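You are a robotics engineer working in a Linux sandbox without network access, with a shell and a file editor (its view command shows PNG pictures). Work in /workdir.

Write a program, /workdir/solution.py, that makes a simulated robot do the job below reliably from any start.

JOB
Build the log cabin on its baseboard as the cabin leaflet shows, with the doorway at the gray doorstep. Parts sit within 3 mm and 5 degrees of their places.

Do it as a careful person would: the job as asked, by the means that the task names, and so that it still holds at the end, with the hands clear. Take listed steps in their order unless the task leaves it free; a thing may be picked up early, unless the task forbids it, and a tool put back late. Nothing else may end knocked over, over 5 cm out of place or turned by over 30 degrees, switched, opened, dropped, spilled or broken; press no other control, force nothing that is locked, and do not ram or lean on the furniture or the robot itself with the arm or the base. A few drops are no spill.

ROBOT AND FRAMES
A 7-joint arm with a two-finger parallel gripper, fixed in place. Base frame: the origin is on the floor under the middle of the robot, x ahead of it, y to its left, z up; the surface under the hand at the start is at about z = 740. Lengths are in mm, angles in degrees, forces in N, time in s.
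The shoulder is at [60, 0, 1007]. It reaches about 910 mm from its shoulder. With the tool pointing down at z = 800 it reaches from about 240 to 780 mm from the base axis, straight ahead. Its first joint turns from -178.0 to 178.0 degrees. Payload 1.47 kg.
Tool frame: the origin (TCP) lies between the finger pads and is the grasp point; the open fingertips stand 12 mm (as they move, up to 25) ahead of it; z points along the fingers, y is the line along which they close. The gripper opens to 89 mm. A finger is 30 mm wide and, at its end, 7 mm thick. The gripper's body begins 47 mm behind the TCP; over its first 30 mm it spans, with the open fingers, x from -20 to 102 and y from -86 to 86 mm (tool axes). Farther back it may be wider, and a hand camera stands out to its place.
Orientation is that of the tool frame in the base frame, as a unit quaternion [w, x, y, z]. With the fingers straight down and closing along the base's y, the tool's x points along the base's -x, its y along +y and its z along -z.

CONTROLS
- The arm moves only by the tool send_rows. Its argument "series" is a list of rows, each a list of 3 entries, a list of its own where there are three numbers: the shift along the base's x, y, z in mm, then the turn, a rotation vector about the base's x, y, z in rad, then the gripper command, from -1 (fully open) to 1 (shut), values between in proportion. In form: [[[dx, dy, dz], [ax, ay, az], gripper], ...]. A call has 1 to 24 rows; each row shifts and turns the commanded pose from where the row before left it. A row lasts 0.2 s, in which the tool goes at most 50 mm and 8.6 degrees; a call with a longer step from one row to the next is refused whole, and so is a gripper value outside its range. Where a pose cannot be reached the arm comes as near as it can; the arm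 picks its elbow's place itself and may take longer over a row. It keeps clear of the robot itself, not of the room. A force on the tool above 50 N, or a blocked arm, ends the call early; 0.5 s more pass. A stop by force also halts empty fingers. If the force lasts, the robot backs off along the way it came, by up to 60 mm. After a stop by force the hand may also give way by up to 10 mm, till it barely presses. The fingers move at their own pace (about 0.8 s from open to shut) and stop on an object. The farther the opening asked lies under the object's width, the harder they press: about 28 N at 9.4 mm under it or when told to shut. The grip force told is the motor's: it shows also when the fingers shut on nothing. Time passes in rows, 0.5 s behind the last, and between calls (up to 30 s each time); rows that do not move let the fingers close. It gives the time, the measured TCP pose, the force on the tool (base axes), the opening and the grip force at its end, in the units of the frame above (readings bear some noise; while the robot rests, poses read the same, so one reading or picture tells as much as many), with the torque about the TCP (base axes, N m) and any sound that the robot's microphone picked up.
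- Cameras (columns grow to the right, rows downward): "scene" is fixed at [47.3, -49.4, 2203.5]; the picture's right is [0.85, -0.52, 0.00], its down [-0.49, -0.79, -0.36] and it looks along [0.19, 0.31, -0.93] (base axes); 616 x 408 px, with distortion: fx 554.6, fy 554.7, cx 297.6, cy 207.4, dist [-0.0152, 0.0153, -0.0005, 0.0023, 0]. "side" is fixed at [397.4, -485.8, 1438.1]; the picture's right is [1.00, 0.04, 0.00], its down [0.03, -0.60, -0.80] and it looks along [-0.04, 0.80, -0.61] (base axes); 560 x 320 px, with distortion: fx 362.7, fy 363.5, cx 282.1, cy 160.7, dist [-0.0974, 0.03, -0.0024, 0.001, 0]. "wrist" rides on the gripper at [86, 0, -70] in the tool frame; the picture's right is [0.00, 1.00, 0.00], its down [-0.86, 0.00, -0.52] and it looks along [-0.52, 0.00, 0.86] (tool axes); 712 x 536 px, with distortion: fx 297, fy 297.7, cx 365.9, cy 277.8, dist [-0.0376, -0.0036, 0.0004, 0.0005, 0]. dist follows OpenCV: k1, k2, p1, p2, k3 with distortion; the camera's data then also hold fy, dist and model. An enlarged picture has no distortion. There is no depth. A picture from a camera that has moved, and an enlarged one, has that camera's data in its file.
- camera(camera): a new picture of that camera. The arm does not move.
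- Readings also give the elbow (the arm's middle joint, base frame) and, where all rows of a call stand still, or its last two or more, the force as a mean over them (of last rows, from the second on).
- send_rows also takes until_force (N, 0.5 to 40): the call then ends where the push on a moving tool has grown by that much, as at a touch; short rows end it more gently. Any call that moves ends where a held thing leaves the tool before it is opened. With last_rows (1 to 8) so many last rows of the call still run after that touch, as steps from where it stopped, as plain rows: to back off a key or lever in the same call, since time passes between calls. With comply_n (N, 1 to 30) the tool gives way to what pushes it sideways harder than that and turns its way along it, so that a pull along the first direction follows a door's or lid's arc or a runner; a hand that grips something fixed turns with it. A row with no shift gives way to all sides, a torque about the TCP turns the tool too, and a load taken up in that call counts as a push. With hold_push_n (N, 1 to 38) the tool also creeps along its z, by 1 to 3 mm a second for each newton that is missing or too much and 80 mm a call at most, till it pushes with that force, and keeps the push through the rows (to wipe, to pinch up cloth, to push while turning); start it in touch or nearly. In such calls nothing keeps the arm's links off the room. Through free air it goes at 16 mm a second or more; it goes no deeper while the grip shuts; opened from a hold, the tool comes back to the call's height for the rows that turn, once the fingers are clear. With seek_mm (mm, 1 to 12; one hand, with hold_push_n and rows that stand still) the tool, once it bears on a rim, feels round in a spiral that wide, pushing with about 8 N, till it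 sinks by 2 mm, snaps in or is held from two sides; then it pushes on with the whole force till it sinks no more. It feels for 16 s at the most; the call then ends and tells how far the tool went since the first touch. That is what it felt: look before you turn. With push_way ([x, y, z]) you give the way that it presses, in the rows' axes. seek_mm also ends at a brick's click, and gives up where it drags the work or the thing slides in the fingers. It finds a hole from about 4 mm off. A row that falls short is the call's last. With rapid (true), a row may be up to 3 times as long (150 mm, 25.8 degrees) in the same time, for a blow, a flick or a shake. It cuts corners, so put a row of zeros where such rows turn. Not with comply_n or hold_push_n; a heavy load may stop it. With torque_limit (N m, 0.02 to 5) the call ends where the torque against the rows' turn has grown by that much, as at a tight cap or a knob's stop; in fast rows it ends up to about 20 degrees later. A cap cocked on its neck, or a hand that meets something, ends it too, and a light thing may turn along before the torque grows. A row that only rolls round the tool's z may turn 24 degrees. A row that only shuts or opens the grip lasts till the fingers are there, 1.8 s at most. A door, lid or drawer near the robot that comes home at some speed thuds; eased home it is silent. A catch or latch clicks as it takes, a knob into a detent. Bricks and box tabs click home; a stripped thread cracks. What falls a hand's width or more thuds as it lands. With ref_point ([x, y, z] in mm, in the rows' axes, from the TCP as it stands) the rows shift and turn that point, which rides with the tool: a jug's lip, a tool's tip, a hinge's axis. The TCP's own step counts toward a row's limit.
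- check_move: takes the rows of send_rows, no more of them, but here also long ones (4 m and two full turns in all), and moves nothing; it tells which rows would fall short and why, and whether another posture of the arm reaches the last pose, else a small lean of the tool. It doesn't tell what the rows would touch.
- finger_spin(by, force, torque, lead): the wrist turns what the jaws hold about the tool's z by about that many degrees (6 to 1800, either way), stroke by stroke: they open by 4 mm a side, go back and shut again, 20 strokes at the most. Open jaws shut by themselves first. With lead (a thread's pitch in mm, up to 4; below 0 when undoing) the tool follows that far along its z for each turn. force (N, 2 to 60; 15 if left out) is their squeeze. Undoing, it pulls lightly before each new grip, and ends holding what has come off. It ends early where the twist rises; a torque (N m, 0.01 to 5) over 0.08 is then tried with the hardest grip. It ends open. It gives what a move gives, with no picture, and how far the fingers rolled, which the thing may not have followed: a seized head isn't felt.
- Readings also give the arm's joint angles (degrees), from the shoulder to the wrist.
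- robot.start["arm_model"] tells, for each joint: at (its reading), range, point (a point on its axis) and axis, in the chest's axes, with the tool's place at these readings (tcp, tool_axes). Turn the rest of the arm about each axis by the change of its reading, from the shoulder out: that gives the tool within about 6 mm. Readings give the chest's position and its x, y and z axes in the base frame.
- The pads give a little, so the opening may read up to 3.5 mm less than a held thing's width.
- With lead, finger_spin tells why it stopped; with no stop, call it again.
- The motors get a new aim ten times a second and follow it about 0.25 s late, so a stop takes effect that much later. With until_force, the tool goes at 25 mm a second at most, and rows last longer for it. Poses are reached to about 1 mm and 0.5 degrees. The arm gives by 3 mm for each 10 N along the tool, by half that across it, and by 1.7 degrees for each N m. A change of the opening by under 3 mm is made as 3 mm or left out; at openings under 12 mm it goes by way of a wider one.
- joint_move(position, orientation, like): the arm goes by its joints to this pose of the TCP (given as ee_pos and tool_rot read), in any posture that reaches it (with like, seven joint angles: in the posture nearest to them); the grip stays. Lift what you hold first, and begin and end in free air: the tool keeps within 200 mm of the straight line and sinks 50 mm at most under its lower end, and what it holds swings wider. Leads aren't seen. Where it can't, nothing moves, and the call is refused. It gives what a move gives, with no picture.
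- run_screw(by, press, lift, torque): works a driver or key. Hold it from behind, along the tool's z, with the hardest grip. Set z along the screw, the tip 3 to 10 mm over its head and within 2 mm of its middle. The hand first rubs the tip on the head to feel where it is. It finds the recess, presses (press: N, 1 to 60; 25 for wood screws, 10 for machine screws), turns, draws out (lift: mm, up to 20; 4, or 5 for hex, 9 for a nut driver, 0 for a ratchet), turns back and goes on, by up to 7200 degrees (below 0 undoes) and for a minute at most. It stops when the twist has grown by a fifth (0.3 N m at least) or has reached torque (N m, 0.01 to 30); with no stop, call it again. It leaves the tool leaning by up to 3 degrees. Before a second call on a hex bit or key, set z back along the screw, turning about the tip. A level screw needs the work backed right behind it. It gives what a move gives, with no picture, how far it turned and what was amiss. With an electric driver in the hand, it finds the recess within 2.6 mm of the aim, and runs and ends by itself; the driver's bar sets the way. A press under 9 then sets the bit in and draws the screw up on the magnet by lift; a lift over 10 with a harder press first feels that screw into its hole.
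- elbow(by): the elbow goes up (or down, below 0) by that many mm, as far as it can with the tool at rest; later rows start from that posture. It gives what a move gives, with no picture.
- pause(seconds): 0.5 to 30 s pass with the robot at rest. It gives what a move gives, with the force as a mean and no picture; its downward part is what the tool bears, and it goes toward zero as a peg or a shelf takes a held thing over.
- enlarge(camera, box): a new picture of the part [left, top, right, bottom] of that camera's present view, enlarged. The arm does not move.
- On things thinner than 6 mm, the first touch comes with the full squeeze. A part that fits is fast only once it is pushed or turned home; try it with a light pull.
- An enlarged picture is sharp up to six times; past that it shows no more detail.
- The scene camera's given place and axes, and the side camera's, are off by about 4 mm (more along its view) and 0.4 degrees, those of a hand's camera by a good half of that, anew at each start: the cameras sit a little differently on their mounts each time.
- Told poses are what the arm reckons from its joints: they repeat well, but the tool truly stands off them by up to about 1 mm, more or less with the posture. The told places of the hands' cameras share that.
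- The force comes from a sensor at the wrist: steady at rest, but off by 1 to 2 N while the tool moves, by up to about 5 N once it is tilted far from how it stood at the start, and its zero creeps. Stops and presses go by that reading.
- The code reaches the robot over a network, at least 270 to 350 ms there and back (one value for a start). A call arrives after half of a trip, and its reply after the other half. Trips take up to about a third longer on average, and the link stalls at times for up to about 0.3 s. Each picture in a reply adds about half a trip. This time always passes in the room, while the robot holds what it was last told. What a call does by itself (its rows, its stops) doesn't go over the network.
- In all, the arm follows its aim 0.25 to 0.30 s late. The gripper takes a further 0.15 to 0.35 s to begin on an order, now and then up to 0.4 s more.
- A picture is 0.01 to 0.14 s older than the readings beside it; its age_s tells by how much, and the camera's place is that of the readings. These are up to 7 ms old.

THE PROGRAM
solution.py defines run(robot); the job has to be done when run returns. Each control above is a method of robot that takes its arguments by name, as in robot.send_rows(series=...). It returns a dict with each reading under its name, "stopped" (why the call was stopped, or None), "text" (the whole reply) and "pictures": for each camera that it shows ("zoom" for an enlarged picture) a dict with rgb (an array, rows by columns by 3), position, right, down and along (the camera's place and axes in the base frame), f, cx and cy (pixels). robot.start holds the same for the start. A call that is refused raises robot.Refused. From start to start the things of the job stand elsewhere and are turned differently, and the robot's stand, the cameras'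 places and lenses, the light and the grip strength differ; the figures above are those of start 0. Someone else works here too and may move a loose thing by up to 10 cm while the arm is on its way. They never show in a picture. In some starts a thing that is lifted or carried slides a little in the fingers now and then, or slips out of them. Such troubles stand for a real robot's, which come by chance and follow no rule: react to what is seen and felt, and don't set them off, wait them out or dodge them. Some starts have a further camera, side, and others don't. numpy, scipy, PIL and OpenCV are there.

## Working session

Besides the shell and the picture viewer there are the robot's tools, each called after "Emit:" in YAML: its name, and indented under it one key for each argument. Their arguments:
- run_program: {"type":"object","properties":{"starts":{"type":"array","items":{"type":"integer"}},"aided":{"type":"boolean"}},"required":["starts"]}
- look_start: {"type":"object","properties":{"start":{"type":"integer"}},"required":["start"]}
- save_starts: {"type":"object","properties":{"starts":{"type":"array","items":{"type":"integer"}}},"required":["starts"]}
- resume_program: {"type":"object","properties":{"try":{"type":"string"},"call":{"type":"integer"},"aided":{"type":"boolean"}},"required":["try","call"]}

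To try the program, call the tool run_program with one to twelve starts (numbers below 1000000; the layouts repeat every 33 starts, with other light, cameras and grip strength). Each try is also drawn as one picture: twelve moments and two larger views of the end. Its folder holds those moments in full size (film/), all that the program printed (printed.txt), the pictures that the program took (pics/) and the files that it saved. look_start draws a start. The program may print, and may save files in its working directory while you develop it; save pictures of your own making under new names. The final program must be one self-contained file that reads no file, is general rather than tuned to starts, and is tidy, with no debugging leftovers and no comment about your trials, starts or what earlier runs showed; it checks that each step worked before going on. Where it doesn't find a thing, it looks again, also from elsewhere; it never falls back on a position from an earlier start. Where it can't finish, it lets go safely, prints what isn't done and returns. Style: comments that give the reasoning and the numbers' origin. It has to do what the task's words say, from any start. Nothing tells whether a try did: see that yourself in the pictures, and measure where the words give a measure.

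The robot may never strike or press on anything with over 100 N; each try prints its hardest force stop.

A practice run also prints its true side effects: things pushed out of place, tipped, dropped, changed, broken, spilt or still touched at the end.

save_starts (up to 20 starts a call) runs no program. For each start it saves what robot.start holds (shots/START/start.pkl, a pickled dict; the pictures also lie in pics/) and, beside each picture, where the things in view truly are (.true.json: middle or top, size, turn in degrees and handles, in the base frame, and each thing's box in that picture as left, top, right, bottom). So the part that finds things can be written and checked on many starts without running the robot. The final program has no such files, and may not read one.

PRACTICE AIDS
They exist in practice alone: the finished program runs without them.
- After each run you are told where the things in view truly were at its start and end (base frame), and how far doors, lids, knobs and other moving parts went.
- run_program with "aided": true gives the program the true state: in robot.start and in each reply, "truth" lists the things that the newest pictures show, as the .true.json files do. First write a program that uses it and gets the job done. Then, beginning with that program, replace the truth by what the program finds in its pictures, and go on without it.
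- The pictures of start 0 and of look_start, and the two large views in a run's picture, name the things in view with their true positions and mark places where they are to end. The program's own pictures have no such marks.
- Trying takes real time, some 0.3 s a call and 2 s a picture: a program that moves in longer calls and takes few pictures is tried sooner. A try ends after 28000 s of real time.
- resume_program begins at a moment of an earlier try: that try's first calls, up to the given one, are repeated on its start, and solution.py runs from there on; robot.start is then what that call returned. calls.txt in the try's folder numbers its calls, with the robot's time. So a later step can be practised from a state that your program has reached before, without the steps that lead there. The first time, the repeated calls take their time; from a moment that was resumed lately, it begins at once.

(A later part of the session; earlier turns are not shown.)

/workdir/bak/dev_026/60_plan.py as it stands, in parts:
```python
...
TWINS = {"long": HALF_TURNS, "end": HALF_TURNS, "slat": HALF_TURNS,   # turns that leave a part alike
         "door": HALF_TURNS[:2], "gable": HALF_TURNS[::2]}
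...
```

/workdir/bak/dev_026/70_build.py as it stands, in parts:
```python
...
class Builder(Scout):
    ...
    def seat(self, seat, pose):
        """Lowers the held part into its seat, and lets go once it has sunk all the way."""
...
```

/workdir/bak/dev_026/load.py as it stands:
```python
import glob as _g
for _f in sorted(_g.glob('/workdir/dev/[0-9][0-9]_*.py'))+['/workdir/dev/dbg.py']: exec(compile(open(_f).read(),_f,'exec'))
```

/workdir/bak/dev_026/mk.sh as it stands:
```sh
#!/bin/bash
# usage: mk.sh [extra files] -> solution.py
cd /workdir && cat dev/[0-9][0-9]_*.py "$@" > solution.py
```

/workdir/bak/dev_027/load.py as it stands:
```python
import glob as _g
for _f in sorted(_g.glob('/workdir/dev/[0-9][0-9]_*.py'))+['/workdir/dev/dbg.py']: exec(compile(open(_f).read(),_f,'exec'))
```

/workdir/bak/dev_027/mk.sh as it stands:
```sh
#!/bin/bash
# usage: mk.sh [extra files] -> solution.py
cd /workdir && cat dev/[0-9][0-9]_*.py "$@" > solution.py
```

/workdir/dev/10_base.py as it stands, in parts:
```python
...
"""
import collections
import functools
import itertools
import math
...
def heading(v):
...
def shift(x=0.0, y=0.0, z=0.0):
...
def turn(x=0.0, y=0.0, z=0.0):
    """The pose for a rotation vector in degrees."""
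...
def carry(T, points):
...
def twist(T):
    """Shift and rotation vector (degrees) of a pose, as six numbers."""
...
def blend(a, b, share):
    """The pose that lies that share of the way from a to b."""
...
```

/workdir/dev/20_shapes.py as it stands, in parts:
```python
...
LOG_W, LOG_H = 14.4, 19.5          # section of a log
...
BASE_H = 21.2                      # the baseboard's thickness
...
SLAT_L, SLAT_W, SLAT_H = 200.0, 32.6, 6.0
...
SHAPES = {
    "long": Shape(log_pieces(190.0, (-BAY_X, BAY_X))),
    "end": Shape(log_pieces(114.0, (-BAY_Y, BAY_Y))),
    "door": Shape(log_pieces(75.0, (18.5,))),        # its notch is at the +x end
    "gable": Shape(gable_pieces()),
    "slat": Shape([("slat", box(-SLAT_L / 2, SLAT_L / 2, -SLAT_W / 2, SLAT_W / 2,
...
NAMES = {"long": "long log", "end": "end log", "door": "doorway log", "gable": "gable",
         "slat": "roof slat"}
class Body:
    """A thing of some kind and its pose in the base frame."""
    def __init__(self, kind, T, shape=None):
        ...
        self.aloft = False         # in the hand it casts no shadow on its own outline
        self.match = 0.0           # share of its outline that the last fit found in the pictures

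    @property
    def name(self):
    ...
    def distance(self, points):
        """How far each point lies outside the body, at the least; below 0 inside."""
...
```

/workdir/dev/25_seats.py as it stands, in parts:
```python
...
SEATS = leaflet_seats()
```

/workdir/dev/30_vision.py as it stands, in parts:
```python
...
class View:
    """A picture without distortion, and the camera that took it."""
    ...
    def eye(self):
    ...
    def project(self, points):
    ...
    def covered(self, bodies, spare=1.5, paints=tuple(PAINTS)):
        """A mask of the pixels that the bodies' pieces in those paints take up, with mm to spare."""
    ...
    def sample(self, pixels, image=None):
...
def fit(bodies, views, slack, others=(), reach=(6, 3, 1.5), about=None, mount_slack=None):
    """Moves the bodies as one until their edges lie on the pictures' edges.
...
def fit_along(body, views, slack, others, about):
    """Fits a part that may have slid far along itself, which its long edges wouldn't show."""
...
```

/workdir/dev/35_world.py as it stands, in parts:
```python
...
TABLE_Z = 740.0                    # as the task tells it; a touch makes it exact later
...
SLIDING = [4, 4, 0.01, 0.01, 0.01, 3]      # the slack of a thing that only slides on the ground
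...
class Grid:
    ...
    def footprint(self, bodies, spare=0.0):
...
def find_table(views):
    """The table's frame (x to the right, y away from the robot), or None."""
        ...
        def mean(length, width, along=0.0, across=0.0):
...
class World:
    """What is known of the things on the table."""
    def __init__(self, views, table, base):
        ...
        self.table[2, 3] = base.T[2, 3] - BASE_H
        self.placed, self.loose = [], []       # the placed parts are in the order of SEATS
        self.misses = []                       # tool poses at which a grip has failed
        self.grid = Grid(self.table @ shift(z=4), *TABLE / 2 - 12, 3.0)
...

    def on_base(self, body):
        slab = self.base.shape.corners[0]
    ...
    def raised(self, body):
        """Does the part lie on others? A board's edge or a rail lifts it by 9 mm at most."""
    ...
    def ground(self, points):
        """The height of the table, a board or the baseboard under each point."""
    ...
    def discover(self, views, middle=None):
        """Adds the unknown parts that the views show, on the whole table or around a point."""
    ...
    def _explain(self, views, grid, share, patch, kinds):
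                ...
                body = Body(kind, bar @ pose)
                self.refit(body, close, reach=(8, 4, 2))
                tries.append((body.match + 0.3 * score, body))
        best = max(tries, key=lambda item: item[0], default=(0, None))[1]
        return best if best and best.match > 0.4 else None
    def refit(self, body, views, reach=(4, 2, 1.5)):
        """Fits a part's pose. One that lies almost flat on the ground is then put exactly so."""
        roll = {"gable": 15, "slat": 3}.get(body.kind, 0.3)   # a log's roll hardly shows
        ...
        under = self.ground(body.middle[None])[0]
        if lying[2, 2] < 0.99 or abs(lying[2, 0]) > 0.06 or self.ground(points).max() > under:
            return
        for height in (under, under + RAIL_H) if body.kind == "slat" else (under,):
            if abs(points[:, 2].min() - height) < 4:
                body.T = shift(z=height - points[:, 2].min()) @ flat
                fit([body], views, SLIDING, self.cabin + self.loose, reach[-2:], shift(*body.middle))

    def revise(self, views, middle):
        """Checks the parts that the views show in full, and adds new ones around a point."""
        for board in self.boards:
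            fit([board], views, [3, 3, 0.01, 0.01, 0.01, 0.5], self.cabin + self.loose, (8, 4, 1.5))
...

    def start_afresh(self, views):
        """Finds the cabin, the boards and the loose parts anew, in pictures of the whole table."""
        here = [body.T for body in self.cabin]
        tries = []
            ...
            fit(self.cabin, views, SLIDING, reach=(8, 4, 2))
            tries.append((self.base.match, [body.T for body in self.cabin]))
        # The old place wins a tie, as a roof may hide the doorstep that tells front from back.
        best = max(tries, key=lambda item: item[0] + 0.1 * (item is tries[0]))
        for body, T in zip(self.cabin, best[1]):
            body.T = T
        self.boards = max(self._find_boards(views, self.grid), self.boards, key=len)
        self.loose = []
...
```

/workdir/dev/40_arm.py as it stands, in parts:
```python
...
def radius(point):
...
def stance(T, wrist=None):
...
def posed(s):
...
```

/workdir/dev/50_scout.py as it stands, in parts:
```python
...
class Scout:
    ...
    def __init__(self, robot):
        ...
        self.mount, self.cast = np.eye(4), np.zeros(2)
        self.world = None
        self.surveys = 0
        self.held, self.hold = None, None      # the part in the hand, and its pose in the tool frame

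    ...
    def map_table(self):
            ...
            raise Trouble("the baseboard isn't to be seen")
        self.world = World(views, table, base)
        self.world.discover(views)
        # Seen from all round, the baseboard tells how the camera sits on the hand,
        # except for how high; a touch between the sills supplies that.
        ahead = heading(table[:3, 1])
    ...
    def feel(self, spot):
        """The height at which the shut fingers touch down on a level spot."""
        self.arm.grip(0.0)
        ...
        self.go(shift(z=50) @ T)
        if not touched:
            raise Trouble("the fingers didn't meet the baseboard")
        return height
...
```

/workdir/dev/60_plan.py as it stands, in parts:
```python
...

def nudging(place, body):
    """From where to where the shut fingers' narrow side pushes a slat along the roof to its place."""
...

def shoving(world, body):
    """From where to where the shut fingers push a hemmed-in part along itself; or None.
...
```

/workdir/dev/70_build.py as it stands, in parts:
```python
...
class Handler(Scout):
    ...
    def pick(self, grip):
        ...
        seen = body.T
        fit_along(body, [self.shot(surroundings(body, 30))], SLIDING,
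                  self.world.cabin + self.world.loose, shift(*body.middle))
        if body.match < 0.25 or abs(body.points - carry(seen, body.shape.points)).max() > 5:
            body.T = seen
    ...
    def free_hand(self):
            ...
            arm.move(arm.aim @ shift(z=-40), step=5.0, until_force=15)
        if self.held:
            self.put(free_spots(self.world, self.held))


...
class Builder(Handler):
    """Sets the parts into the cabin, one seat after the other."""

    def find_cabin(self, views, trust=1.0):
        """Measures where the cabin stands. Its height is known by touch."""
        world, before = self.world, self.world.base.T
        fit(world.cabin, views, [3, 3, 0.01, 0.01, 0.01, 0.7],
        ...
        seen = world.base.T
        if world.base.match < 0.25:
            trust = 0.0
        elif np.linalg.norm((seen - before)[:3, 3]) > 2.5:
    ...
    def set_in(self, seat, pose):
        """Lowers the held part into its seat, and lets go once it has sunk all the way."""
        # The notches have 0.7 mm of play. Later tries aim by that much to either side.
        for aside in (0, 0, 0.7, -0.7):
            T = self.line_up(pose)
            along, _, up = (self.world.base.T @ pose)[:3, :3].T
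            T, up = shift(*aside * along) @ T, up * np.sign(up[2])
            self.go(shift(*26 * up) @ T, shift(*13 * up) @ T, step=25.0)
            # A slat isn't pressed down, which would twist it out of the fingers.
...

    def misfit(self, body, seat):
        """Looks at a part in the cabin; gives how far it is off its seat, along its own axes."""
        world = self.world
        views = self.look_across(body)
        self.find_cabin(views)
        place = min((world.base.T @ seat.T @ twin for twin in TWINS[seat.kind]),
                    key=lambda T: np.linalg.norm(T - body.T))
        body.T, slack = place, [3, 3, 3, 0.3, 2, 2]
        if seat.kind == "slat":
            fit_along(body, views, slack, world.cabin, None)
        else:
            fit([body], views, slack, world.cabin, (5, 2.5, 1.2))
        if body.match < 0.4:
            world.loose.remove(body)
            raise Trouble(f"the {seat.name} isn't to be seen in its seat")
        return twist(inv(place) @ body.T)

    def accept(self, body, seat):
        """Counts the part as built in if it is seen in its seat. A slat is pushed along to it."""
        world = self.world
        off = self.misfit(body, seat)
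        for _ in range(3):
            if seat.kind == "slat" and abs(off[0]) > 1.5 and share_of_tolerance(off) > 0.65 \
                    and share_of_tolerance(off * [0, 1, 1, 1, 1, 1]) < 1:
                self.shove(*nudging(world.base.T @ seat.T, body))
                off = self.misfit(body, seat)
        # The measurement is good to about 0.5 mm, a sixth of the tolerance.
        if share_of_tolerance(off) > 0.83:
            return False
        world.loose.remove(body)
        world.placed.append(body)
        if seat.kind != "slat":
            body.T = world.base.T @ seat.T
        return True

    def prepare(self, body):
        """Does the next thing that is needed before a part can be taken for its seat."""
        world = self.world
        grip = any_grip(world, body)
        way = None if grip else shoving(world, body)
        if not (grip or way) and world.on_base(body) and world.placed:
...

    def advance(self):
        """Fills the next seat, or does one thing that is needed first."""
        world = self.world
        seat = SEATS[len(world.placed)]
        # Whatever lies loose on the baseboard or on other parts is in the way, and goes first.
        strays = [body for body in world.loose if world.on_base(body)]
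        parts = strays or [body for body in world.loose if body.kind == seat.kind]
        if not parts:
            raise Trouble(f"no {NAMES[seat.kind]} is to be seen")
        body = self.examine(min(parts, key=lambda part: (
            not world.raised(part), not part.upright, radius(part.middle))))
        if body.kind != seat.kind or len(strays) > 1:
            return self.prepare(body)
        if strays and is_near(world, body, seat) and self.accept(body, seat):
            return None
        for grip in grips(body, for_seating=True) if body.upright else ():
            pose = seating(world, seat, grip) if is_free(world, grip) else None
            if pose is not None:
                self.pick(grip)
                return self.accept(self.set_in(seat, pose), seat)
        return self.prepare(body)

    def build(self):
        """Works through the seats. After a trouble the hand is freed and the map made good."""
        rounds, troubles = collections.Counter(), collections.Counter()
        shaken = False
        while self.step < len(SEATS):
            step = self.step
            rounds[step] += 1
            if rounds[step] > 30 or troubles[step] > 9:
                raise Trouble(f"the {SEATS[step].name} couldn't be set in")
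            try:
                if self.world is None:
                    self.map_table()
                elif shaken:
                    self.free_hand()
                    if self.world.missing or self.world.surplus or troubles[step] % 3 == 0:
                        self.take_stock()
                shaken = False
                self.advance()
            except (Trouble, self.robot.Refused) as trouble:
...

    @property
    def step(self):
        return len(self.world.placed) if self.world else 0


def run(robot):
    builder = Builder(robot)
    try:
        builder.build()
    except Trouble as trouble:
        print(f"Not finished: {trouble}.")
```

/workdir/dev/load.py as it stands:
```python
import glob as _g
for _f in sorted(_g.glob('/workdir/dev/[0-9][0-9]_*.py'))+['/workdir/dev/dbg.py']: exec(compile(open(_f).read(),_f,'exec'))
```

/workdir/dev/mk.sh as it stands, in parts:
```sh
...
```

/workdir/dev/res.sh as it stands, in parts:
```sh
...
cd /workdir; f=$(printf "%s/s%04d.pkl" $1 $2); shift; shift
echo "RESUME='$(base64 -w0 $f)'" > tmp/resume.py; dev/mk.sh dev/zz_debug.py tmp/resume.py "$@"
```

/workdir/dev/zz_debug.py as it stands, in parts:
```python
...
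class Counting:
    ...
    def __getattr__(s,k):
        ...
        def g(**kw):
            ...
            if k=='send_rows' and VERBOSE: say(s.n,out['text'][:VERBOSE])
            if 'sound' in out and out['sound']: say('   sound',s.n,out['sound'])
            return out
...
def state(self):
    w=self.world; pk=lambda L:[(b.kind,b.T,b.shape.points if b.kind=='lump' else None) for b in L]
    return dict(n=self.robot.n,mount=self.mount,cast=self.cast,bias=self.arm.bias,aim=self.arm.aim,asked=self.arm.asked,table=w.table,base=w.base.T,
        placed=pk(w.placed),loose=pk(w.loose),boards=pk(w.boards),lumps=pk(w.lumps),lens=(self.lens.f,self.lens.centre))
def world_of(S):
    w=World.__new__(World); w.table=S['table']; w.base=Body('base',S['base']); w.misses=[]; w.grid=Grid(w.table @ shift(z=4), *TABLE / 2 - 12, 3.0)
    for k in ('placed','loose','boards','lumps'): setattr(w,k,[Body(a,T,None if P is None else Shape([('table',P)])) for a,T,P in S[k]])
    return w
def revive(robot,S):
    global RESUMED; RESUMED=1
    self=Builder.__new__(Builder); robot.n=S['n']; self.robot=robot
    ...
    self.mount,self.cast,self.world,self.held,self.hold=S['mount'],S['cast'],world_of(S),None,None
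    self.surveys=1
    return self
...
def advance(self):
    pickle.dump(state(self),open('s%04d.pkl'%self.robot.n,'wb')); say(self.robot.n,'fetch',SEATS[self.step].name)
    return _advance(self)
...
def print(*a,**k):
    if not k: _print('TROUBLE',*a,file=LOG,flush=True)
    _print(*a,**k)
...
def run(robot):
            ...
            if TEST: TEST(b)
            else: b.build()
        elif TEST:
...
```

View /workdir/tmp/a.png

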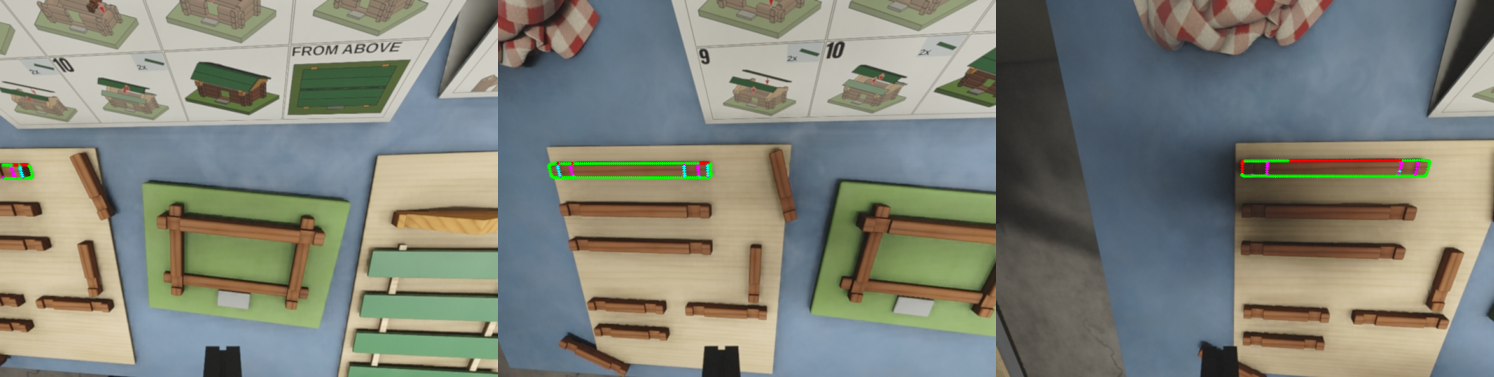

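```bash
cd /workdir && cat tmp/t15.py; python3 - <<'EOF'
exec(open('/workdir/dev/load.py').read())
# brightness of the part in the last looks of all picks
import re
for run in sorted(glob.glob('runs/027*')):
    r=os.path.basename(run); out=[]
    calls=[int(l.split()[0]) for l in open(run+'/calls.txt') if l.strip().endswith('enlarge')]
    S=pickle.load(open(sorted(glob.glob(run+'/s0*.pkl'))[0],'rb'))
    for l in open(run+'/log.txt'):
        m=re.match(r'(\d+)  pick (\w+) \[(.*?)\] yaw (\S+) pitch (\S+) roll (\S+) m (\S+)',l)
        if not m: continue
        n=max(c for c in calls if c<int(m.group(1)))
        v=View(loadpic(picfile(r,n)),26,S['mount'],S['cast'])
        b=Body(m.group(2),turn(z=float(m.group(4)))@turn(y=-float(m.group(5)))@turn(x=float(m.group(6))))
        b.T=shift(*np.array(m.group(3).split(),float)-b.middle)@b.T
        px=v.rgb[v.covered([b],0)>0]
        out.append('%d/%.2f'%(np.median(px.max(1)),float(m.group(7))))
    print(r,' '.join(out))
EOF
```

```text
exec(open('/workdir/dev/load.py').read())
import sys
def draw(w,extra=()):
    s=0.8; im=np.full((int(680*s),int(1320*s),3),255,'u1'); B=inv(w.table)
    def px(P): 
        q=carry(B,P); return np.c_[(q[:,0]+660)*s,(340-q[:,1])*s].round().astype(np.int32)
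    cv2.polylines(im,[cv2.convexHull(px(carry(w.table,box(-640,640,-298,298,0,0))))],True,(0,0,255))
    for b in w.lumps: cv2.fillConvexPoly(im,cv2.convexHull(px(b.points[b.points[:,2]<w.table[2,3]+5])),(200,200,200))
    for b in w.things+list(extra):
        c={'board':(230,210,160),'base':(120,200,90),'slat':(0,120,80),'gable':(230,140,0)}.get(b.kind,(130,70,30) if b.upright else (255,0,0))
        cv2.fillConvexPoly(im,cv2.convexHull(px(b.points)),c)
    cv2.circle(im,tuple(int(v) for v in px(SHOULDER[None])[0]),int(720*s),(0,0,0))
    return im
if __name__=='__main__': sheet([cv2.resize(draw(world_of(f)),None,fx=.7,fy=.7,interpolation=cv2.INTER_AREA) for f in sys.argv[1:]],'tmp/a.png',2)
027_start0 44/0.72 40/0.72 51/0.69 66/0.72 42/0.68 42/0.71 53/0.67 57/0.71 68/0.72 43/0.70 46/0.70 49/0.68 27/0.54 31/0.59 108/0.74 113/0.71 91/0.75 86/0.74 85/0.73 83/0.73
027_start11 39/0.73 38/0.74 48/0.68 68/0.73 50/0.73 30/0.60 39/0.74 48/0.70 53/0.69 41/0.71 70/0.73 57/0.71 39/0.71 34/0.70 58/0.71 79/0.76 131/0.74 70/0.65 117/0.74 79/0.78 80/0.76 79/0.77 96/0.77
027_start13 34/0.52 21/0.61 26/0.37 21/0.53 43/0.70 23/0.65 13/0.48 33/0.54 32/0.63 39/0.59 103/0.77 14/0.36 42/0.52 53/0.72 34/0.56 74/0.66 100/0.72 76/0.66 78/0.76 74/0.74 72/0.75 82/0.75
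027_start2 52/0.73 49/0.73 62/0.68 54/0.64 42/0.66 44/0.71 58/0.69 67/0.68 42/0.68 85/0.72 61/0.65 61/0.70 67/0.72 39/0.63 86/0.66 119/0.73 115/0.73 80/0.75 76/0.73 76/0.73 82/0.72
027_start22 38/0.51 27/0.58 20/0.62 22/0.53 25/0.41 38/0.62 24/0.66 16/0.49 35/0.53 103/0.49 83/0.72 19/0.41 95/0.67 135/0.77 16/0.49 16/0.33 81/0.69 39/0.55 42/0.69 44/0.59 150/0.73 129/0.73 97/0.77 77/0.72 86/0.74 89/0.73
027_start25 53/0.67 53/0.67 56/0.63 103/0.72 70/0.69 48/0.70 53/0.66 63/0.62 46/0.67 43/0.64 52/0.67 49/0.64 64/0.66 94/0.73 172/0.38 133/0.72 112/0.66 93/0.66 153/0.71 139/0.72 146/0.71 149/0.71 156/0.70 150/0.70 139/0.71 142/0.69 145/0.72 154/0.70 145/0.71 145/0.71 148/0.71 144/0.72 143/0.71 158/0.69 140/0.73 136/0.70 159/0.70 148/0.72 156/0.72 154/0.68 155/0.73 144/0.70 152/0.72 137/0.73 149/0.70 141/0.72 163/0.69 161/0.70
027_start28 52/0.73 55/0.73 54/0.72 51/0.72 67/0.66 80/0.67 49/0.67 47/0.72 60/0.68 43/0.64 55/0.69 61/0.63 58/0.68 57/0.68 68/0.73 59/0.70 33/0.55 31/0.58 149/0.56 128/0.72 109/0.72 70/0.76 61/0.74 70/0.76 76/0.76
027_start9 49/0.69 50/0.69 61/0.68 55/0.68 47/0.70 51/0.67 56/0.69 64/0.68 35/0.61 56/0.65 60/0.67 65/0.67 50/0.69 61/0.68 60/0.70 105/0.72 73/0.69 101/0.71 65/0.77 60/0.76 59/0.75 58/0.76
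```

```bash
cd /workdir && grep -h " map " runs/02[5-7]*/log.txt | cut -c1-150; python3 - <<'EOF'
def sub(p,old,new):
    s=open(p).read(); assert s.count(old)==1,(p,old,s.count(old)); open(p,'w').write(s.replace(old,new))
W='dev/35_world.py'; B='dev/70_build.py'; S='dev/50_scout.py'; P='dev/60_plan.py'
sub(W,'''                self.refit(body, close, reach=(8, 4, 2))
                tries.append((body.match + 0.3 * score, body))
''','''                flat = self.refit(body, close, reach=(8, 4, 2))
                # A short part, tilted, also fits a piece of a long one, but leaves paint over.
                covers = grid.footprint([body], 3)[patch].mean()
                tries.append((body.match + 0.3 * score + 0.4 * covers + 0.08 * flat, body))
''')
sub(W,'''        """Fits a part's pose. One that lies almost flat on the ground is then put exactly so."""''',
'''        """Fits a part's pose. Tells whether it lies flat on the ground, and then puts it just so."""''')
sub(W,'''self.ground(points).max() > under:
            return
''','''self.ground(points).max() > under:
            return False
''')
sub(W,'''reach[-2:], shift(*body.middle))

''','''reach[-2:], shift(*body.middle))
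                return True
        return False

''')
sub(W,'''    def start_afresh(self, views):
        """Finds the cabin, the boards and the loose parts anew, in pictures of the whole table."""
''','''    def relocate(self, views):
        """Finds the cabin anew, wherever it has been moved, in pictures of the whole table."""
''')
sub(W,'''            tries.append((self.base.match, [body.T for body in self.cabin]))
''','''            tries.append((self.base.match, [body.T for body in self.cabin]))
''')
sub(W,'''        best = max(tries, key=lambda item: item[0] + 0.1 * (item is tries[0]))
        for body, T in zip(self.cabin, best[1]):
            body.T = T
''','''        self.base.match, poses = max(tries, key=lambda item: item[0] + 0.1 * (item is tries[0]))
        for body, T in zip(self.cabin, poses):
            body.T = T

    def start_afresh(self, views):
        """Finds the cabin, the boards and the loose parts anew."""
        self.relocate(views)
''')
sub(W,'''    def on_base(self, body):''','''    @property
    def cabin_lost(self):
        return self.base.match < 0.25

    def drift_under(self, seat):
        """How far the logs whose notches a seat's part goes into were seen to be off their seats."""
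        place = self.base.T @ seat.T
        points = carry(place, SHAPES[seat.kind].at)
        drifts = [body.drift for body in self.placed if body.distance(points).min() < 1
                  and abs(place[2, 3] - body.T[2, 3] - LOG_H / 2) < 1]
        return np.mean(drifts or [np.zeros(3)], axis=0)

    def on_base(self, body):''')
sub('dev/20_shapes.py','''found in the pictures
''','''found in the pictures
        self.drift = np.zeros(3)   # in the cabin: how far off its seat, in the baseboard's axes
''')
sub(B,'''        fit_along(body, [self.shot(surroundings(body, 30))], SLIDING,
                  self.world.cabin + self.world.loose, shift(*body.middle))
        if body.match < 0.25 or''','''        view = self.shot(surroundings(body, 30))
        dark = np.median(view.sample(view.project(body.points[None])[0]).max(2)) < 25
        fit_along(body, [view], SLIDING, self.world.cabin + self.world.loose, shift(*body.middle))
        if dark and body.match < 0.45:
            body.T = seen                          # the hand's own shadow hides it
        elif body.match < 0.25 or''')
sub(B,'''        if self.held:
            self.put(free_spots(self.world, self.held))
''','''        if self.world.cabin_lost:
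            self.world.relocate(self.survey(self.world.table))
        if self.held:
            self.put(free_spots(self.world, self.held))
''')
sub(B,'''        if world.base.match < 0.25:
            trust = 0.0''','''        if world.cabin_lost:
            trust = 0.0''')
sub(B,'''        # The notches have 0.7 mm of play. Later tries aim by that much to either side.
        for aside in (0, 0, 0.7, -0.7):
            T = self.line_up(pose)
            along, _, up = (self.world.base.T @ pose)[:3, :3].T
            T, up = shift(*aside * along) @ T, up * np.sign(up[2])
''','''        # The notches have 0.7 mm of play, which adds up from course to course. The first try aims
        # halfway to where the notches below were seen, and later ones by that play to each side.
        drift = self.world.drift_under(seat)
        for share, along, across in ((0.5, 0, 0), (1, 0, 0), (1, 0.7, 0), (1, -0.7, 0),
                                     (1, 0, 0.7), (1, 0, -0.7)):
            T = self.line_up(shift(*share * drift) @ pose @ shift(along, across))
            up = (self.world.base.T @ pose)[:3, 2] * np.sign(pose[2, 2])
''')
a=open(B).read(); i=a.index('    def misfit(self'); j=a.index('    def prepare(self')
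a=a[:i]+'''    def misfit(self, body, seat):
        """Looks at a part in the cabin; gives how far it is off its seat, along its own axes."""
        world = self.world
        views = self.look_across(body)
        self.find_cabin(views)
        place = min((world.base.T @ seat.T @ twin for twin in TWINS[seat.kind]),
                    key=lambda T: np.linalg.norm(T - body.T))
        body.T, slack = place, [3, 3, 3, 0.3, 2, 2]
        if seat.kind == "slat":
            fit_along(body, views, slack, world.cabin, None)
        else:
            fit([body], views, slack, world.cabin, (5, 2.5, 1.2))
        if body.match < 0.4:
            world.loose.remove(body)
            raise Trouble(f"the {seat.name} isn't to be seen in its seat")
        return twist(inv(place) @ body.T)

    def is_seated(self, body, seat):
        """Is the part seen in its seat? A slat that is only off along itself is pushed there."""
        off = self.misfit(body, seat)
        for past in (0, 1, 2):
            if seat.kind == "slat" and abs(off[0]) > 1.5 and share_of_tolerance(off) > 0.65 \\
                    and share_of_tolerance(off * [0, 1, 1, 1, 1, 1]) < 1:
                self.shove(*nudging(self.world.base.T @ seat.T, body, past))
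                off = self.misfit(body, seat)
        # The measurement is good to about 0.5 mm, a sixth of the tolerance.
        return share_of_tolerance(off) < 0.83

    def accept(self, body, seat):
        """Counts the part as built in if it is seen in its seat."""
        world = self.world
        if not self.is_seated(body, seat):
            return False
        world.loose.remove(body)
        world.placed.append(body)
        if seat.kind != "slat":
            body.drift = (inv(world.base.T) @ body.T - seat.T)[:3, 3] * [1, 1, 0]
            body.T = world.base.T @ seat.T
        return True

'''+a[j:]
open(B,'w').write(a)
a=open(P).read(); i=a.index('def nudging('); j=a.index('def shoving(')
a=a[:i]+'''def nudging(place, body, past):
    """The way on which the shut fingers push a slat along the roof to its place, or so far past."""
    off = body.middle - place[:3, 3]
    way = -place[:3, 0] * np.sign(off @ place[:3, 0])
    end = shift(*place[:3, 3]) @ turn(z=heading(way)) @ shift(-SLAT_L / 2, 0, -4)
    return pushing(end @ shift(x=off @ way - 6), end @ shift(x=past))


'''+a[j:]
open(P,'w').write(a)
EOF
grep -n "def map_table" -A32 dev/50_scout.py | head -5
```

```text
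67 map base [409.4 373.2 756.2] yaw -42.9 pitch -0.1 roll 0.0 m 0.76 mount [-0.33, -1.29, 1.42, 0.06, 0.13, -0.06] tz 740.8 boards 2 lumps 2 {'long': 
65 map base [408.1 431.4 755.5] yaw -46.1 pitch -0.0 roll 0.1 m 0.75 mount [1.99, 1.76, -3.39, -0.11, 0.06, -0.21] tz 740.1 boards 2 lumps 3 {'long': 
61 map base [254.  440.4 755.7] yaw -47.9 pitch 0.0 roll 0.1 m 0.74 mount [-0.08, -0.74, 0.64, -0.06, 0.08, -0.15] tz 740.3 boards 2 lumps 3 {'long': 
57 map base [388.7 404.  755.7] yaw -49.0 pitch -0.0 roll -0.0 m 0.71 mount [3.06, 1.95, 1.67, -0.39, -0.05, 0.02] tz 740.2 boards 2 lumps 2 {'long': 
66 map base [408.1 431.3 756.2] yaw -46.1 pitch -0.0 roll 0.1 m 0.76 mount [1.82, 1.68, -4.15, -0.13, 0.09, -0.18] tz 740.7 boards 2 lumps 3 {'long': 
63 map base [253.9 440.4 755.8] yaw -47.9 pitch 0.0 roll 0.0 m 0.74 mount [-0.3, -0.76, 0.5, -0.09, 0.11, -0.14] tz 740.4 boards 2 lumps 3 {'long': 4,
57 map base [308.8 384.  756.3] yaw -64.0 pitch 0.1 roll 0.1 m 0.73 mount [1.31, 2.24, 1.77, 0.14, 0.09, -0.1] tz 740.9 boards 2 lumps 3 {'long': 4, '
95 map base [443.3 114.5 755.8] yaw -87.2 pitch 0.0 roll 0.0 m 0.75 mount [-0.52, -0.97, -2.01, -0.16, -0.23, 0.15] tz 740.3 boards 2 lumps 3 {'long':
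59 map base [337.4 377.1 756.2] yaw -40.9 pitch 0.0 roll 0.1 m 0.75 mount [1.19, -3.63, 1.41, -0.13, 0.1, -0.17] tz 740.7 boards 2 lumps 3 {'long': 4,
62 map base [448.7 179.1 755.8] yaw -95.0 pitch 0.1 roll 0.0 m 0.72 mount [-0.81, 1.88, -1.19, -0.12, 0.14, 0.11] tz 740.4 boards 2 lumps 3 {'long': 4
71 map base [423.2 -42.3 756.3] yaw -94.9 pitch -0.0 roll 0.0 m 0.74 mount [0.64, 0.74, 4.73, -0.17, 0.32, 0.05] tz 740.8 boards 2 lumps 3 {'long': 4,
68 map base [408.  431.2 756.1] yaw -46.1 pitch 0.0 roll 0.0 m 0.75 mount [1.47, 1.5, -4.07, -0.17, 0.12, -0.18] tz 740.6 boards 2 lumps 2 {'long': 4,
64 map base [504.7 106.1 755.9] yaw -93.6 pitch 0.0 roll -0.1 m 0.77 mount [2.93, 1.45, -2.5, 0.15, 0.43, 0.2] tz 740.4 boards 2 lumps 3 {'long': 4, '
163:    def map_table(self):
164-        """Makes the map, and calibrates the hand's camera on the baseboard."""
165-        table = self.find_table()
166-        views = self.balance(self.survey(table))
167-        table = next(T for T in (find_table(views), table) if T is not None)
```

```bash
cd /workdir && python3 - <<'EOF'
def sub(p,old,new):
    s=open(p).read(); assert s.count(old)==1,(p,old,s.count(old)); open(p,'w').write(s.replace(old,new))
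def between(p,a,b,new):
    s=open(p).read(); i=s.index(a); j=s.index(b,i) if b else len(s); open(p,'w').write(s[:i]+new+s[j:])
W='dev/35_world.py'; B='dev/70_build.py'; S='dev/50_scout.py'; P='dev/60_plan.py'
sub('dev/20_shapes.py','''        self.drift = np.zeros(3)   # in the cabin: how far off its seat, in the baseboard's axes
''','''        self.seat = None           # its place in the cabin, once it is built in
        self.drift = np.zeros(3)   # how far it was seen off that, in the baseboard's axes
''')
sub(W,'''        self.placed, self.loose = [], []       # the placed parts are in the order of SEATS
''','''        self.placed, self.loose = [], []
''')
sub(W,'''    @property
    def wanted(self):
        return collections.Counter(seat.kind for seat in SEATS[len(self.placed):])
''','''    @property
    def vacant(self):
        return [seat for seat in SEATS if all(body.seat is not seat for body in self.placed)]

    @property
    def wanted(self):
        return collections.Counter(seat.kind for seat in self.vacant)
''')
between(W,'    def drift_under(','    def on_base(','''    @property
    def topmost(self):
        """The built-in parts that no other holds down."""
        return [body for body in self.placed if body.kind == "slat"
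                or all(other.T[2, 3] < body.T[2, 3] + 1 for other in self.touching(body))]

    def touching(self, body):
        points = carry(body.T, body.shape.at)
        return [other for other in self.placed if other.distance(points).min() < 1]

    def drift_under(self, seat):
        """How far the logs whose notches a seat's part goes into were seen to be off their seats."""
        drifts = [body.drift for body in self.touching(Body(seat.kind, self.base.T @ seat.T))
                  if abs(seat.T[2, 3] - body.seat.T[2, 3] - LOG_H / 2) < 1]
        return np.mean(drifts or [np.zeros(3)], axis=0)

    def unseat(self, body):
        self.placed.remove(body)
        self.loose.append(body)
        return body

''')
sub(S,'''        table = self.find_table()
        views = self.balance(self.survey(table))
''','''        self.world, self.mount = None, np.eye(4)
        table = self.find_table()
        views = self.balance(self.survey(table))
''')
sub(S,'''        self.world = World(views, table, base)
        self.world.discover(views)

    def feel''','''        if base.match < 0.6:
            raise Trouble("the pictures of the baseboard don't agree")
        self.world = World(views, table, base)
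        self.world.discover(views)
        self.mapped = True

    def feel''')
sub(S,'''        self.world = None
        self.surveys = 0
''','''        self.world, self.mapped = None, False
        self.surveys = 0
''')
sub(S,'''        """The height at which the shut fingers touch down on a level spot."""''',
'''        """The height at which the shut fingers touch down on a spot of the baseboard."""''')
sub(S,'''        if not touched:
''','''        if not touched or abs(height - TABLE_Z - BASE_H) > 4:
''')
between(B,'    def is_seated(','    def advance(','''    def accept(self, body, seat, limit=0.83):
        """Counts the part as built in if it is seen in its seat. A slat is pushed along to it.

        The measurement is good to about 0.5 mm, so a sixth of the tolerance is kept in hand.
        """
        world = self.world
        off = self.misfit(body, seat)
        for past in (0, 1, 2):
            if seat.kind == "slat" and abs(off[0]) > 1.5 and share_of_tolerance(off) > 0.65 \\
                    and share_of_tolerance(off * [0, 1, 1, 1, 1, 1]) < 1:
                self.shove(*nudging(world.base.T @ seat.T, body, past))
                off = self.misfit(body, seat)
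        if share_of_tolerance(off) > limit:
            return False
        world.loose.remove(body)
        world.placed.append(body)
        body.seat = seat
        if seat.kind != "slat":
            body.drift = (inv(world.base.T) @ body.T - seat.T)[:3, 3] * [1, 1, 0]
            body.T = world.base.T @ seat.T
        return True

    def check_cabin(self):
        """Looks again at the parts that may have been jogged. Those amiss count as loose again."""
        for body in self.world.topmost:
            self.accept(self.world.unseat(body), body.seat, limit=1.0)
        self.checked = True

    def prepare(self, body):
        """Does the next thing that is needed before a part can be taken for its seat."""
        world = self.world
        grip = any_grip(world, body)
        way = None if grip else shoving(world, body)
        if not (grip or way) and world.on_base(body) and world.placed:
            # It has fallen where the walls shut it in, so the newest part comes off again.
            return self.prepare(world.unseat(world.placed[-1]))
        if way:
            self.shove(*way)
        elif not grip:
            raise Trouble(f"the {body.name} can't be gripped")
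        elif body.upright:
            self.pick(grip)
            self.put(free_spots(world, body))
        else:
            self.pick(grip)
            pose = self.put(ledge_spots(world, body))
            if body.kind == "gable":
                self.shove(*righting(pose))

''')
between(B,'    def advance(',None,'''    def advance(self):
        """Fills the next seat, or does one thing that is needed first."""
        world = self.world
        # Whatever lies loose on the baseboard or on other parts is in the way, and goes first.
        strays = [body for body in world.loose if world.on_base(body) and world.vacant]
        if not (strays or self.checked):
            return self.check_cabin()
        seat = world.vacant[0]
        parts = strays or [body for body in world.loose if body.kind == seat.kind]
        if not parts:
            raise Trouble(f"no {NAMES[seat.kind]} is to be seen")
        body = self.examine(min(parts, key=lambda part: (
            not world.raised(part), not part.upright, radius(part.middle))))
        if body.kind != seat.kind or len(strays) > 1:
            return self.prepare(body)
        if strays and is_near(world, body, seat) and self.accept(body, seat):
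            return None
        for grip in grips(body, for_seating=True) if body.upright else ():
            pose = seating(world, seat, grip) if is_free(world, grip) else None
            if pose is not None:
                self.pick(grip)
                self.checked &= len(world.vacant) > 1      # the whole roof gets a last look
                return self.accept(self.set_in(seat, pose), seat)
        return self.prepare(body)

    def recover(self, again):
        """Frees the hand after a trouble, and makes the map good if there is reason to doubt it."""
        self.free_hand()
        if self.world.missing:
            self.checked = False                   # a part may have fallen on the cabin
        if self.world.missing or self.world.surplus or again:
            self.take_stock()

    def build(self):
        """Works through the seats, with a bounded number of tries for each."""
        rounds, troubles = collections.Counter(), collections.Counter()
        shaken = False
        while self.undone or not self.checked:
            stage = len(self.undone)
            rounds[stage] += 1
            if rounds[stage] > 30 or troubles[stage] > 9:
                return
            try:
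                if not self.mapped:
                    self.map_table()
                elif shaken:
                    self.recover(troubles[stage] > 1)
                shaken = False
                self.advance()
            except (Trouble, self.robot.Refused) as trouble:
                print(f"With {stage} parts to go: {trouble}.")
                troubles[stage] += 1
                shaken = True

    @property
    def undone(self):
        return self.world.vacant if self.mapped else SEATS

    def retire(self):
        """Leaves the hand empty and high over the table."""
        arm = self.arm
        with contextlib.suppress(Trouble, self.robot.Refused):
            if self.held:
                self.free_hand()
        if self.held:
            # No free spot was to be had, so the part goes down where the hand is.
            arm.move(shift(z=TABLE_Z - arm.aim[2, 3]) @ arm.aim, step=5.0, until_force=4)
            self.let_go()
        arm.move(eased(shift(z=max(0.0, HIGH - arm.aim[2, 3])) @ arm.aim))


def run(robot):
    builder = Builder(robot)
    try:
        builder.build()
    finally:
        builder.retire()
    if builder.undone:
        print("Not done: " + ", ".join(seat.name for seat in builder.undone) + ".")
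    elif not builder.checked:
        print("Not done: the last look at the roof.")
    else:
        print("The cabin is built; each part was seen in its seat.")
''')
sub(B,'''    """Sets the parts into the cabin, one seat after the other."""

''','''    """Sets the parts into the cabin, one seat after the other."""

    checked = True                 # whether the cabin was looked at since it may have been jogged

''')
sub('dev/10_base.py','import collections\n','import collections\nimport contextlib\n')
D='dev/zz_debug.py'
sub(D,"pk=lambda L:[(b.kind,b.T,b.shape.points if b.kind=='lump' else None) for b in L]","pk=lambda L:[(b.kind,b.T,b.shape.points if b.kind=='lump' else None) for b in L]")
sub(D,"placed=pk(w.placed),","placed=pk(w.placed),seats=[SEATS.index(b.seat) for b in w.placed],")
sub(D,'''for a,T,P in S[k]])
    return w''','''for a,T,P in S[k]])
    for b,k in zip(w.placed,S.get('seats',range(20))): b.seat=SEATS[k]
    w.base.match=1
    return w''')
sub('dev/dbg.py','''for a,T,P in S[k]])
    return w''','''for a,T,P in S[k]])
    for b,k in zip(w.placed,S.get('seats',range(20))): b.seat=SEATS[k]
    w.base.match=1
    return w''')
sub(D,"self.surveys=1","self.surveys=1; self.mapped=True")
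sub(D,"say(self.robot.n,'fetch',SEATS[self.step].name)","say(self.robot.n,'fetch',self.undone[0].name if self.undone else 'nothing')")
sub(D,"            if 'sound' in out","            if k=='elbow': say('   elbow',s.n,out['joint angles'],out['elbow'])\n            if 'sound' in out")
sub(D,"    if not k: _print('TROUBLE',*a,","    if not k: _print('TROUBLE' if 'to go' in a[0] else 'PRINT',*a,")
sub(D,"            else: b.build()","            else: b.build(); b.retire(); say('undone',[s.name for s in b.undone])")
EOF
dev/mk.sh dev/zz_debug.py && python3 -c "import solution" && python3 tmp/t30.py 027_start22 204; for k in $(ls runs/027*/k*.pkl); do r=$(basename $(dirname $k)); n=$(basename $k .pkl | sed 's/k0*//'); echo $r $n; python3 tmp/t30.py $r $n; done; rm -f log.txt
```

```text
missing Counter() surplus Counter()
new door [406.  163.1 759.6] yaw 179.2 pitch -0.0 roll 0.0 m 0.74
027_start11 261
missing Counter({'door': 1}) surplus Counter()
027_start22 204
missing Counter() surplus Counter()
new door [406.  163.1 759.6] yaw 179.2 pitch -0.0 roll 0.0 m 0.74
027_start22 486
missing Counter() surplus Counter()
new door [ 402.1 -290.4  771.7] yaw -126.6 pitch -0.4 roll 90.1 m 0.57
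027_start22 564
missing Counter() surplus Counter()
new door [417.4 436.6 750.6] yaw 175.0 pitch 0.0 roll 0.0 m 0.69
027_start22 815
missing Counter() surplus Counter()
new long [493.8 314.  757. ] yaw -84.7 pitch -0.0 roll 90.0 m 0.78
027_start22 817
missing Counter() surplus Counter()
new long [493.8 314.  757. ] yaw -84.7 pitch -0.0 roll 90.0 m 0.78
027_start22 1067
missing Counter() surplus Counter()
new slat [ 312.  -307.6  760.8] yaw -89.4 pitch -0.0 roll -0.0 m 0.70
027_start25 410
missing Counter() surplus Counter()
new end [109.9 533.9 759.3] yaw -43.8 pitch 0.0 roll 0.0 m 0.80
027_start28 117
missing Counter() surplus Counter()
```

```bash
cd /workdir && cat > tmp/chaos.py <<'EOF'
CH_P=0.5; CH_KINDS=None
_set_in=Builder.set_in
def set_in(self,seat,pose):
    if not hasattr(self,'chaos'):
        self.chaos=set(); self.rng=np.random.default_rng(int(abs(self.lens.f*1000))%100000+CH_SEED)
    if seat.name not in self.chaos and (CH_KINDS is None or seat.kind in CH_KINDS):
        self.chaos.add(seat.name)
        if self.rng.random()<CH_P:
            T=self.line_up(pose); A=self.arm.aim
            if self.rng.random()<.5: G=blend(A,shift(z=22)@T,self.rng.uniform(0,1))
            else:
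                p=carry(self.world.base.T,[self.rng.uniform(-90,90),self.rng.uniform(-55,55),0]); G=A.copy(); G[:2,3]=p[:2]
                G=eased(shift(z=15)@G); G=posed(stance(G)+[0,0,0,self.rng.uniform(-40,40),0,0])
            if strain(G)<.9 and self.room(G)>3: self.travel(G)
            say(self.robot.n,'DROP',seat.name,carry(inv(self.world.base.T)@self.arm.pose,self.hold[:3,3]))
            self.arm.grip(self.width+14); self.arm.settle(); self.arm.move(shift(z=25)@self.arm.aim); self.arm.grip(0.0)
            raise Trouble('chaos drop')
    return _set_in(self,seat,pose)
Builder.set_in=set_in
CH_SEED=0
EOF
dev/mk.sh dev/zz_debug.py tmp/chaos.py
```

```text
(no output)
```

Emit:
run_program:
  starts: [1,17,23]

```text
start 1: the program ran to its end; ended at 2313 s after 1528 calls; force stops 0; side effects: none; picture: runs/030_start1/film.png
truly, at the start (base frame, mm): cabin baseboard middle [410.0, 372.0, 755.0], turned -43.0 degrees; end wall log middle [-14.0, 467.0, 747.0], turned -50.0 degrees; end wall log middle [137.0, 392.0, 759.0], turned 127.0 degrees; doorway log middle [329.0, 482.0, 747.0], turned -130.0 degrees; doorway log middle [322.0, 563.0, 759.0], turned 48.0 degrees; long wall log middle [133.0, 577.0, 759.0], turned -42.0 degrees; end wall log middle [49.0, 532.0, 759.0], turned -42.0 degrees; end wall log middle [158.0, 435.0, 759.0], turned -42.0 degrees; doorway log middle [566.0, -98.0, 750.0], turned -37.0 degrees; doorway log middle [738.0, 26.0, 747.0], turned 65.0 degrees; long wall log middle [163.0, 611.0, 759.0], turned -42.0 degrees; end wall log middle [79.0, 566.0, 759.0], turned -42.0 degrees; end wall log middle [188.0, 469.0, 759.0], turned -42.0 degrees; long wall log middle [193.0, 645.0, 759.0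], turned -42.0 degrees; long wall log middle [251.0, 718.0, 747.0], turned -40.0 degrees; cabin gable middle [619.0, 227.0, 775.0], turned -44.0 degrees
truly, at the end (base frame, mm): cabin baseboard middle [410.0, 372.0, 755.0], turned -43.0 degrees; end wall log middle [-14.0, 467.0, 747.0], turned -50.0 degrees; end wall log middle [360.0, 430.0, 771.0], turned 47.0 degrees; doorway log middle [329.0, 482.0, 747.0], turned -130.0 degrees; doorway log middle [231.0, 445.0, 759.0], turned -135.0 degrees; long wall log middle [441.0, 406.0, 781.0], turned 137.0 degrees; end wall log middle [49.0, 532.0, 759.0], turned -42.0 degrees; end wall log middle [638.0, -53.0, 750.0], turned 47.0 degrees; doorway log middle [337.0, 401.0, 785.0], turned -50.0 degrees; doorway log middle [738.0, 26.0, 747.0], turned 65.0 degrees; long wall log middle [163.0, 611.0, 759.0], turned -42.0 degrees; end wall log middle [79.0, 566.0, 759.0], turned -42.0 degrees; end wall log middle [471.0, 326.0, 771.0], turned -133.0 degrees; long wall log middle [193.0, 645.0, 759.0], turned -42.0 degrees; long wall log middle [251.0, 718.0, 747.0], turned -40.0 degrees; cabin gable middle [619.0, 227.0, 775.0], turned -44.0 degrees
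With 20 parts to go: the end log isn't where it was seen.
With 20 parts to go: the end log isn't where it was seen.
With 20 parts to go: chaos drop.
With 19 parts to go: chaos drop.
With 19 parts to go: the arm fell short.
With 18 parts to go: chaos drop.
With 17 parts to go: chaos drop.
With 17 parts to go: the arm fell short.
With 17 parts to go: the arm fell short.
With 17 parts to go: the arm fell short.
With 17 parts to go: the arm fell short.
With 17 parts to go: the arm fell short.
With 17 parts to go: the doorway log isn't where it was seen.
With 17 parts to go: the arm fell short.
With 17 parts to go: the arm fell short.
With 17 parts to go: the arm fell short.
Not done: left doorway log of course 2, right doorway log of course 2, left end log of course 3, right end log of course 3, back long log of course 4, left doorway log of course 4, right doorway log of course 4, left end log of course 5, right end log of course 5, back long log of course 6, front long log of course 6, left gable of course 7, right gable of course 7, lower back roof slat, lower front roof slat, upper back roof slat, upper front roof slat.

start 17: the program ran to its end; ended at 2127 s after 1332 calls; force stops 0; side effects: none; picture: runs/030_start17/film.png
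truly, at the start (base frame, mm): cabin baseboard middle [424.0, 373.0, 755.0], turned -54.0 degrees; end wall log middle [3.0, 512.0, 747.0], turned -44.0 degrees; end wall log middle [134.0, 431.0, 759.0], turned -81.0 degrees; doorway log middle [283.0, 516.0, 759.0], turned 45.0 degrees; doorway log middle [354.0, 587.0, 759.0], turned 45.0 degrees; long wall log middle [166.0, 612.0, 759.0], turned -45.0 degrees; end wall log middle [4.0, 618.0, 757.0], turned 150.0 degrees; end wall log middle [182.0, 468.0, 759.0], turned -45.0 degrees; doorway log middle [625.0, -46.0, 759.0], turned 170.0 degrees; doorway log middle [777.0, 101.0, 759.0], turned 43.0 degrees; long wall log middle [198.0, 643.0, 759.0], turned -45.0 degrees; end wall log middle [111.0, 603.0, 759.0], turned -45.0 degrees; end wall log middle [214.0, 500.0, 759.0], turned -45.0 degrees; long wall log middle [230.0, 675.0, 759.0], turned -45.0 degrees; long wall log middle [262.0, 707.0, 759.0], turned -45.0 degrees; cabin gable middle [670.0, 236.0, 775.0], turned -50.0 degrees
truly, at the end (base frame, mm): cabin baseboard middle [424.0, 373.0, 755.0], turned -54.0 degrees; end wall log middle [3.0, 512.0, 747.0], turned -44.0 degrees; end wall log middle [386.0, 439.0, 771.0], turned -145.0 degrees; doorway log middle [366.0, 402.0, 780.0], turned -54.0 degrees; doorway log middle [434.0, 308.0, 781.0], turned 126.0 degrees; long wall log middle [461.0, 400.0, 780.0], turned -54.0 degrees; end wall log middle [4.0, 618.0, 757.0], turned 150.0 degrees; end wall log middle [385.0, 439.0, 790.0], turned -144.0 degrees; doorway log middle [230.0, 396.0, 750.0], turned -140.0 degrees; doorway log middle [365.0, 402.0, 800.0], turned -54.0 degrees; long wall log middle [547.0, 468.0, 747.0],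 turned 136.0 degrees; end wall log middle [475.0, 316.0, 790.0], turned -144.0 degrees; end wall log middle [475.0, 316.0, 771.0], turned -143.0 degrees; long wall log middle [461.0, 400.0, 800.0], turned 126.0 degrees; long wall log middle [262.0, 707.0, 759.0], turned -45.0 degrees; cabin gable middle [670.0, 236.0, 775.0], turned -50.0 degrees
With 20 parts to go: chaos drop.
With 19 parts to go: chaos drop.
With 18 parts to go: chaos drop.
With 17 parts to go: chaos drop.
With 16 parts to go: chaos drop.
With 16 parts to go: the right doorway log of course 2 doesn't go in.
With 16 parts to go: stopped in row 3: the force on the tool changed by as much as was asked; the commanded pose now lies on the row's line, as far along as the tool got.
With 13 parts to go: chaos drop.
With 13 parts to go: the fingers shut to 0 mm on the long log.
With 11 parts to go: the arm fell short.
With 11 parts to go: the arm fell short.
With 11 parts to go: the arm fell short.
With 11 parts to go: the arm fell short.
With 11 parts to go: the arm fell short.
With 11 parts to go: the arm fell short.
With 11 parts to go: the arm fell short.
With 11 parts to go: the arm fell short.
With 11 parts to go: the arm fell short.
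With 11 parts to go: the arm fell short.
Not done: right doorway log of course 4, left end log of course 5, right end log of course 5, back long log of course 6, front long log of course 6, left gable of course 7, right gable of course 7, lower back roof slat, lower front roof slat, upper back roof slat, upper front roof slat.

start 23: the program ran to its end; ended at 480 s after 336 calls; force stops 0; side effects: none; picture: runs/030_start23/film.png
truly, at the start (base frame, mm): cabin baseboard middle [402.0, 107.0, 755.0], turned -93.0 degrees; end wall log middle [274.0, 481.0, 759.0], turned -90.0 degrees; end wall log middle [223.0, 354.0, 750.0], turned 74.0 degrees; doorway log middle [423.0, 284.0, 759.0], turned 40.0 degrees; doorway log middle [523.0, 297.0, 759.0], turned 0.0 degrees; long wall log middle [409.0, 447.0, 759.0], turned -90.0 degrees; end wall log middle [319.0, 481.0, 759.0], turned -90.0 degrees; end wall log middle [318.0, 335.0, 759.0], turned -90.0 degrees; doorway log middle [355.0, -336.0, 759.0], turned 23.0 degrees; doorway log middle [440.0, -331.0, 759.0], turned -99.0 degrees; long wall log middle [454.0, 447.0, 759.0], turned -90.0 degrees; end wall log middle [364.0, 481.0, 759.0], turned -90.0 degrees; end wall log middle [363.0, 335.0, 759.0], turned -90.0 degrees; long wall log middle [499.0, 447.0, 759.0], turned -90.0 degrees; long wall log middle [544.0, 447.0, 759.0], turned -90.0 degrees; cabin gable middle [485.0, -136.0, 775.0], turned -87.0 degrees
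truly, at the end (base frame, mm): cabin baseboard middle [402.0, 107.0, 755.0], turned -93.0 degrees; end wall log middle [274.0, 481.0, 759.0], turned -90.0 degrees; end wall log middle [223.0, 354.0, 750.0], turned 74.0 degrees; doorway log middle [423.0, 284.0, 759.0], turned 40.0 degrees; doorway log middle [523.0, 297.0, 759.0], turned 0.0 degrees; long wall log middle [409.0, 447.0, 759.0], turned -90.0 degrees; end wall log middle [319.0, 481.0, 759.0], turned -90.0 degrees; end wall log middle [318.0, 335.0, 759.0], turned -90.0 degrees; doorway log middle [355.0, -336.0, 759.0], turned 23.0 degrees; doorway log middle [440.0, -331.0, 759.0], turned -99.0 degrees; long wall log middle [454.0, 447.0, 759.0], turned -90.0 degrees; end wall log middle [364.0, 481.0, 759.0], turned -90.0 degrees; end wall log middle [363.0, 335.0, 759.0], turned -90.0 degrees; long wall log middle [499.0, 447.0, 759.0], turned -90.0 degrees; long wall log middle [544.0, 447.0, 759.0], turned -90.0 degrees; cabin gable middle [485.0, -136.0, 775.0], turned -87.0 degrees
With 20 parts to go: the arm fell short.
With 20 parts to go: the arm fell short.
With 20 parts to go: the arm fell short.
With 20 parts to go: the arm fell short.
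With 20 parts to go: the arm fell short.
With 20 parts to go: the arm fell short.
With 20 parts to go: the arm fell short.
With 20 parts to go: the arm fell short.
With 20 parts to go: the arm fell short.
With 20 parts to go: the arm fell short.
Not done: left end log of course 1, right end log of course 1, back long log of course 2, left doorway log of course 2, right doorway log of course 2, left end log of course 3, right end log of course 3, back long log of course 4, left doorway log of course 4, right doorway log of course 4, left end log of course 5, right end log of course 5, back long log of course 6, front long log of course 6, left gable of course 7, right gable of course 7, lower back roof slat, lower front roof slat, upper back roof slat, upper front roof slat.
```

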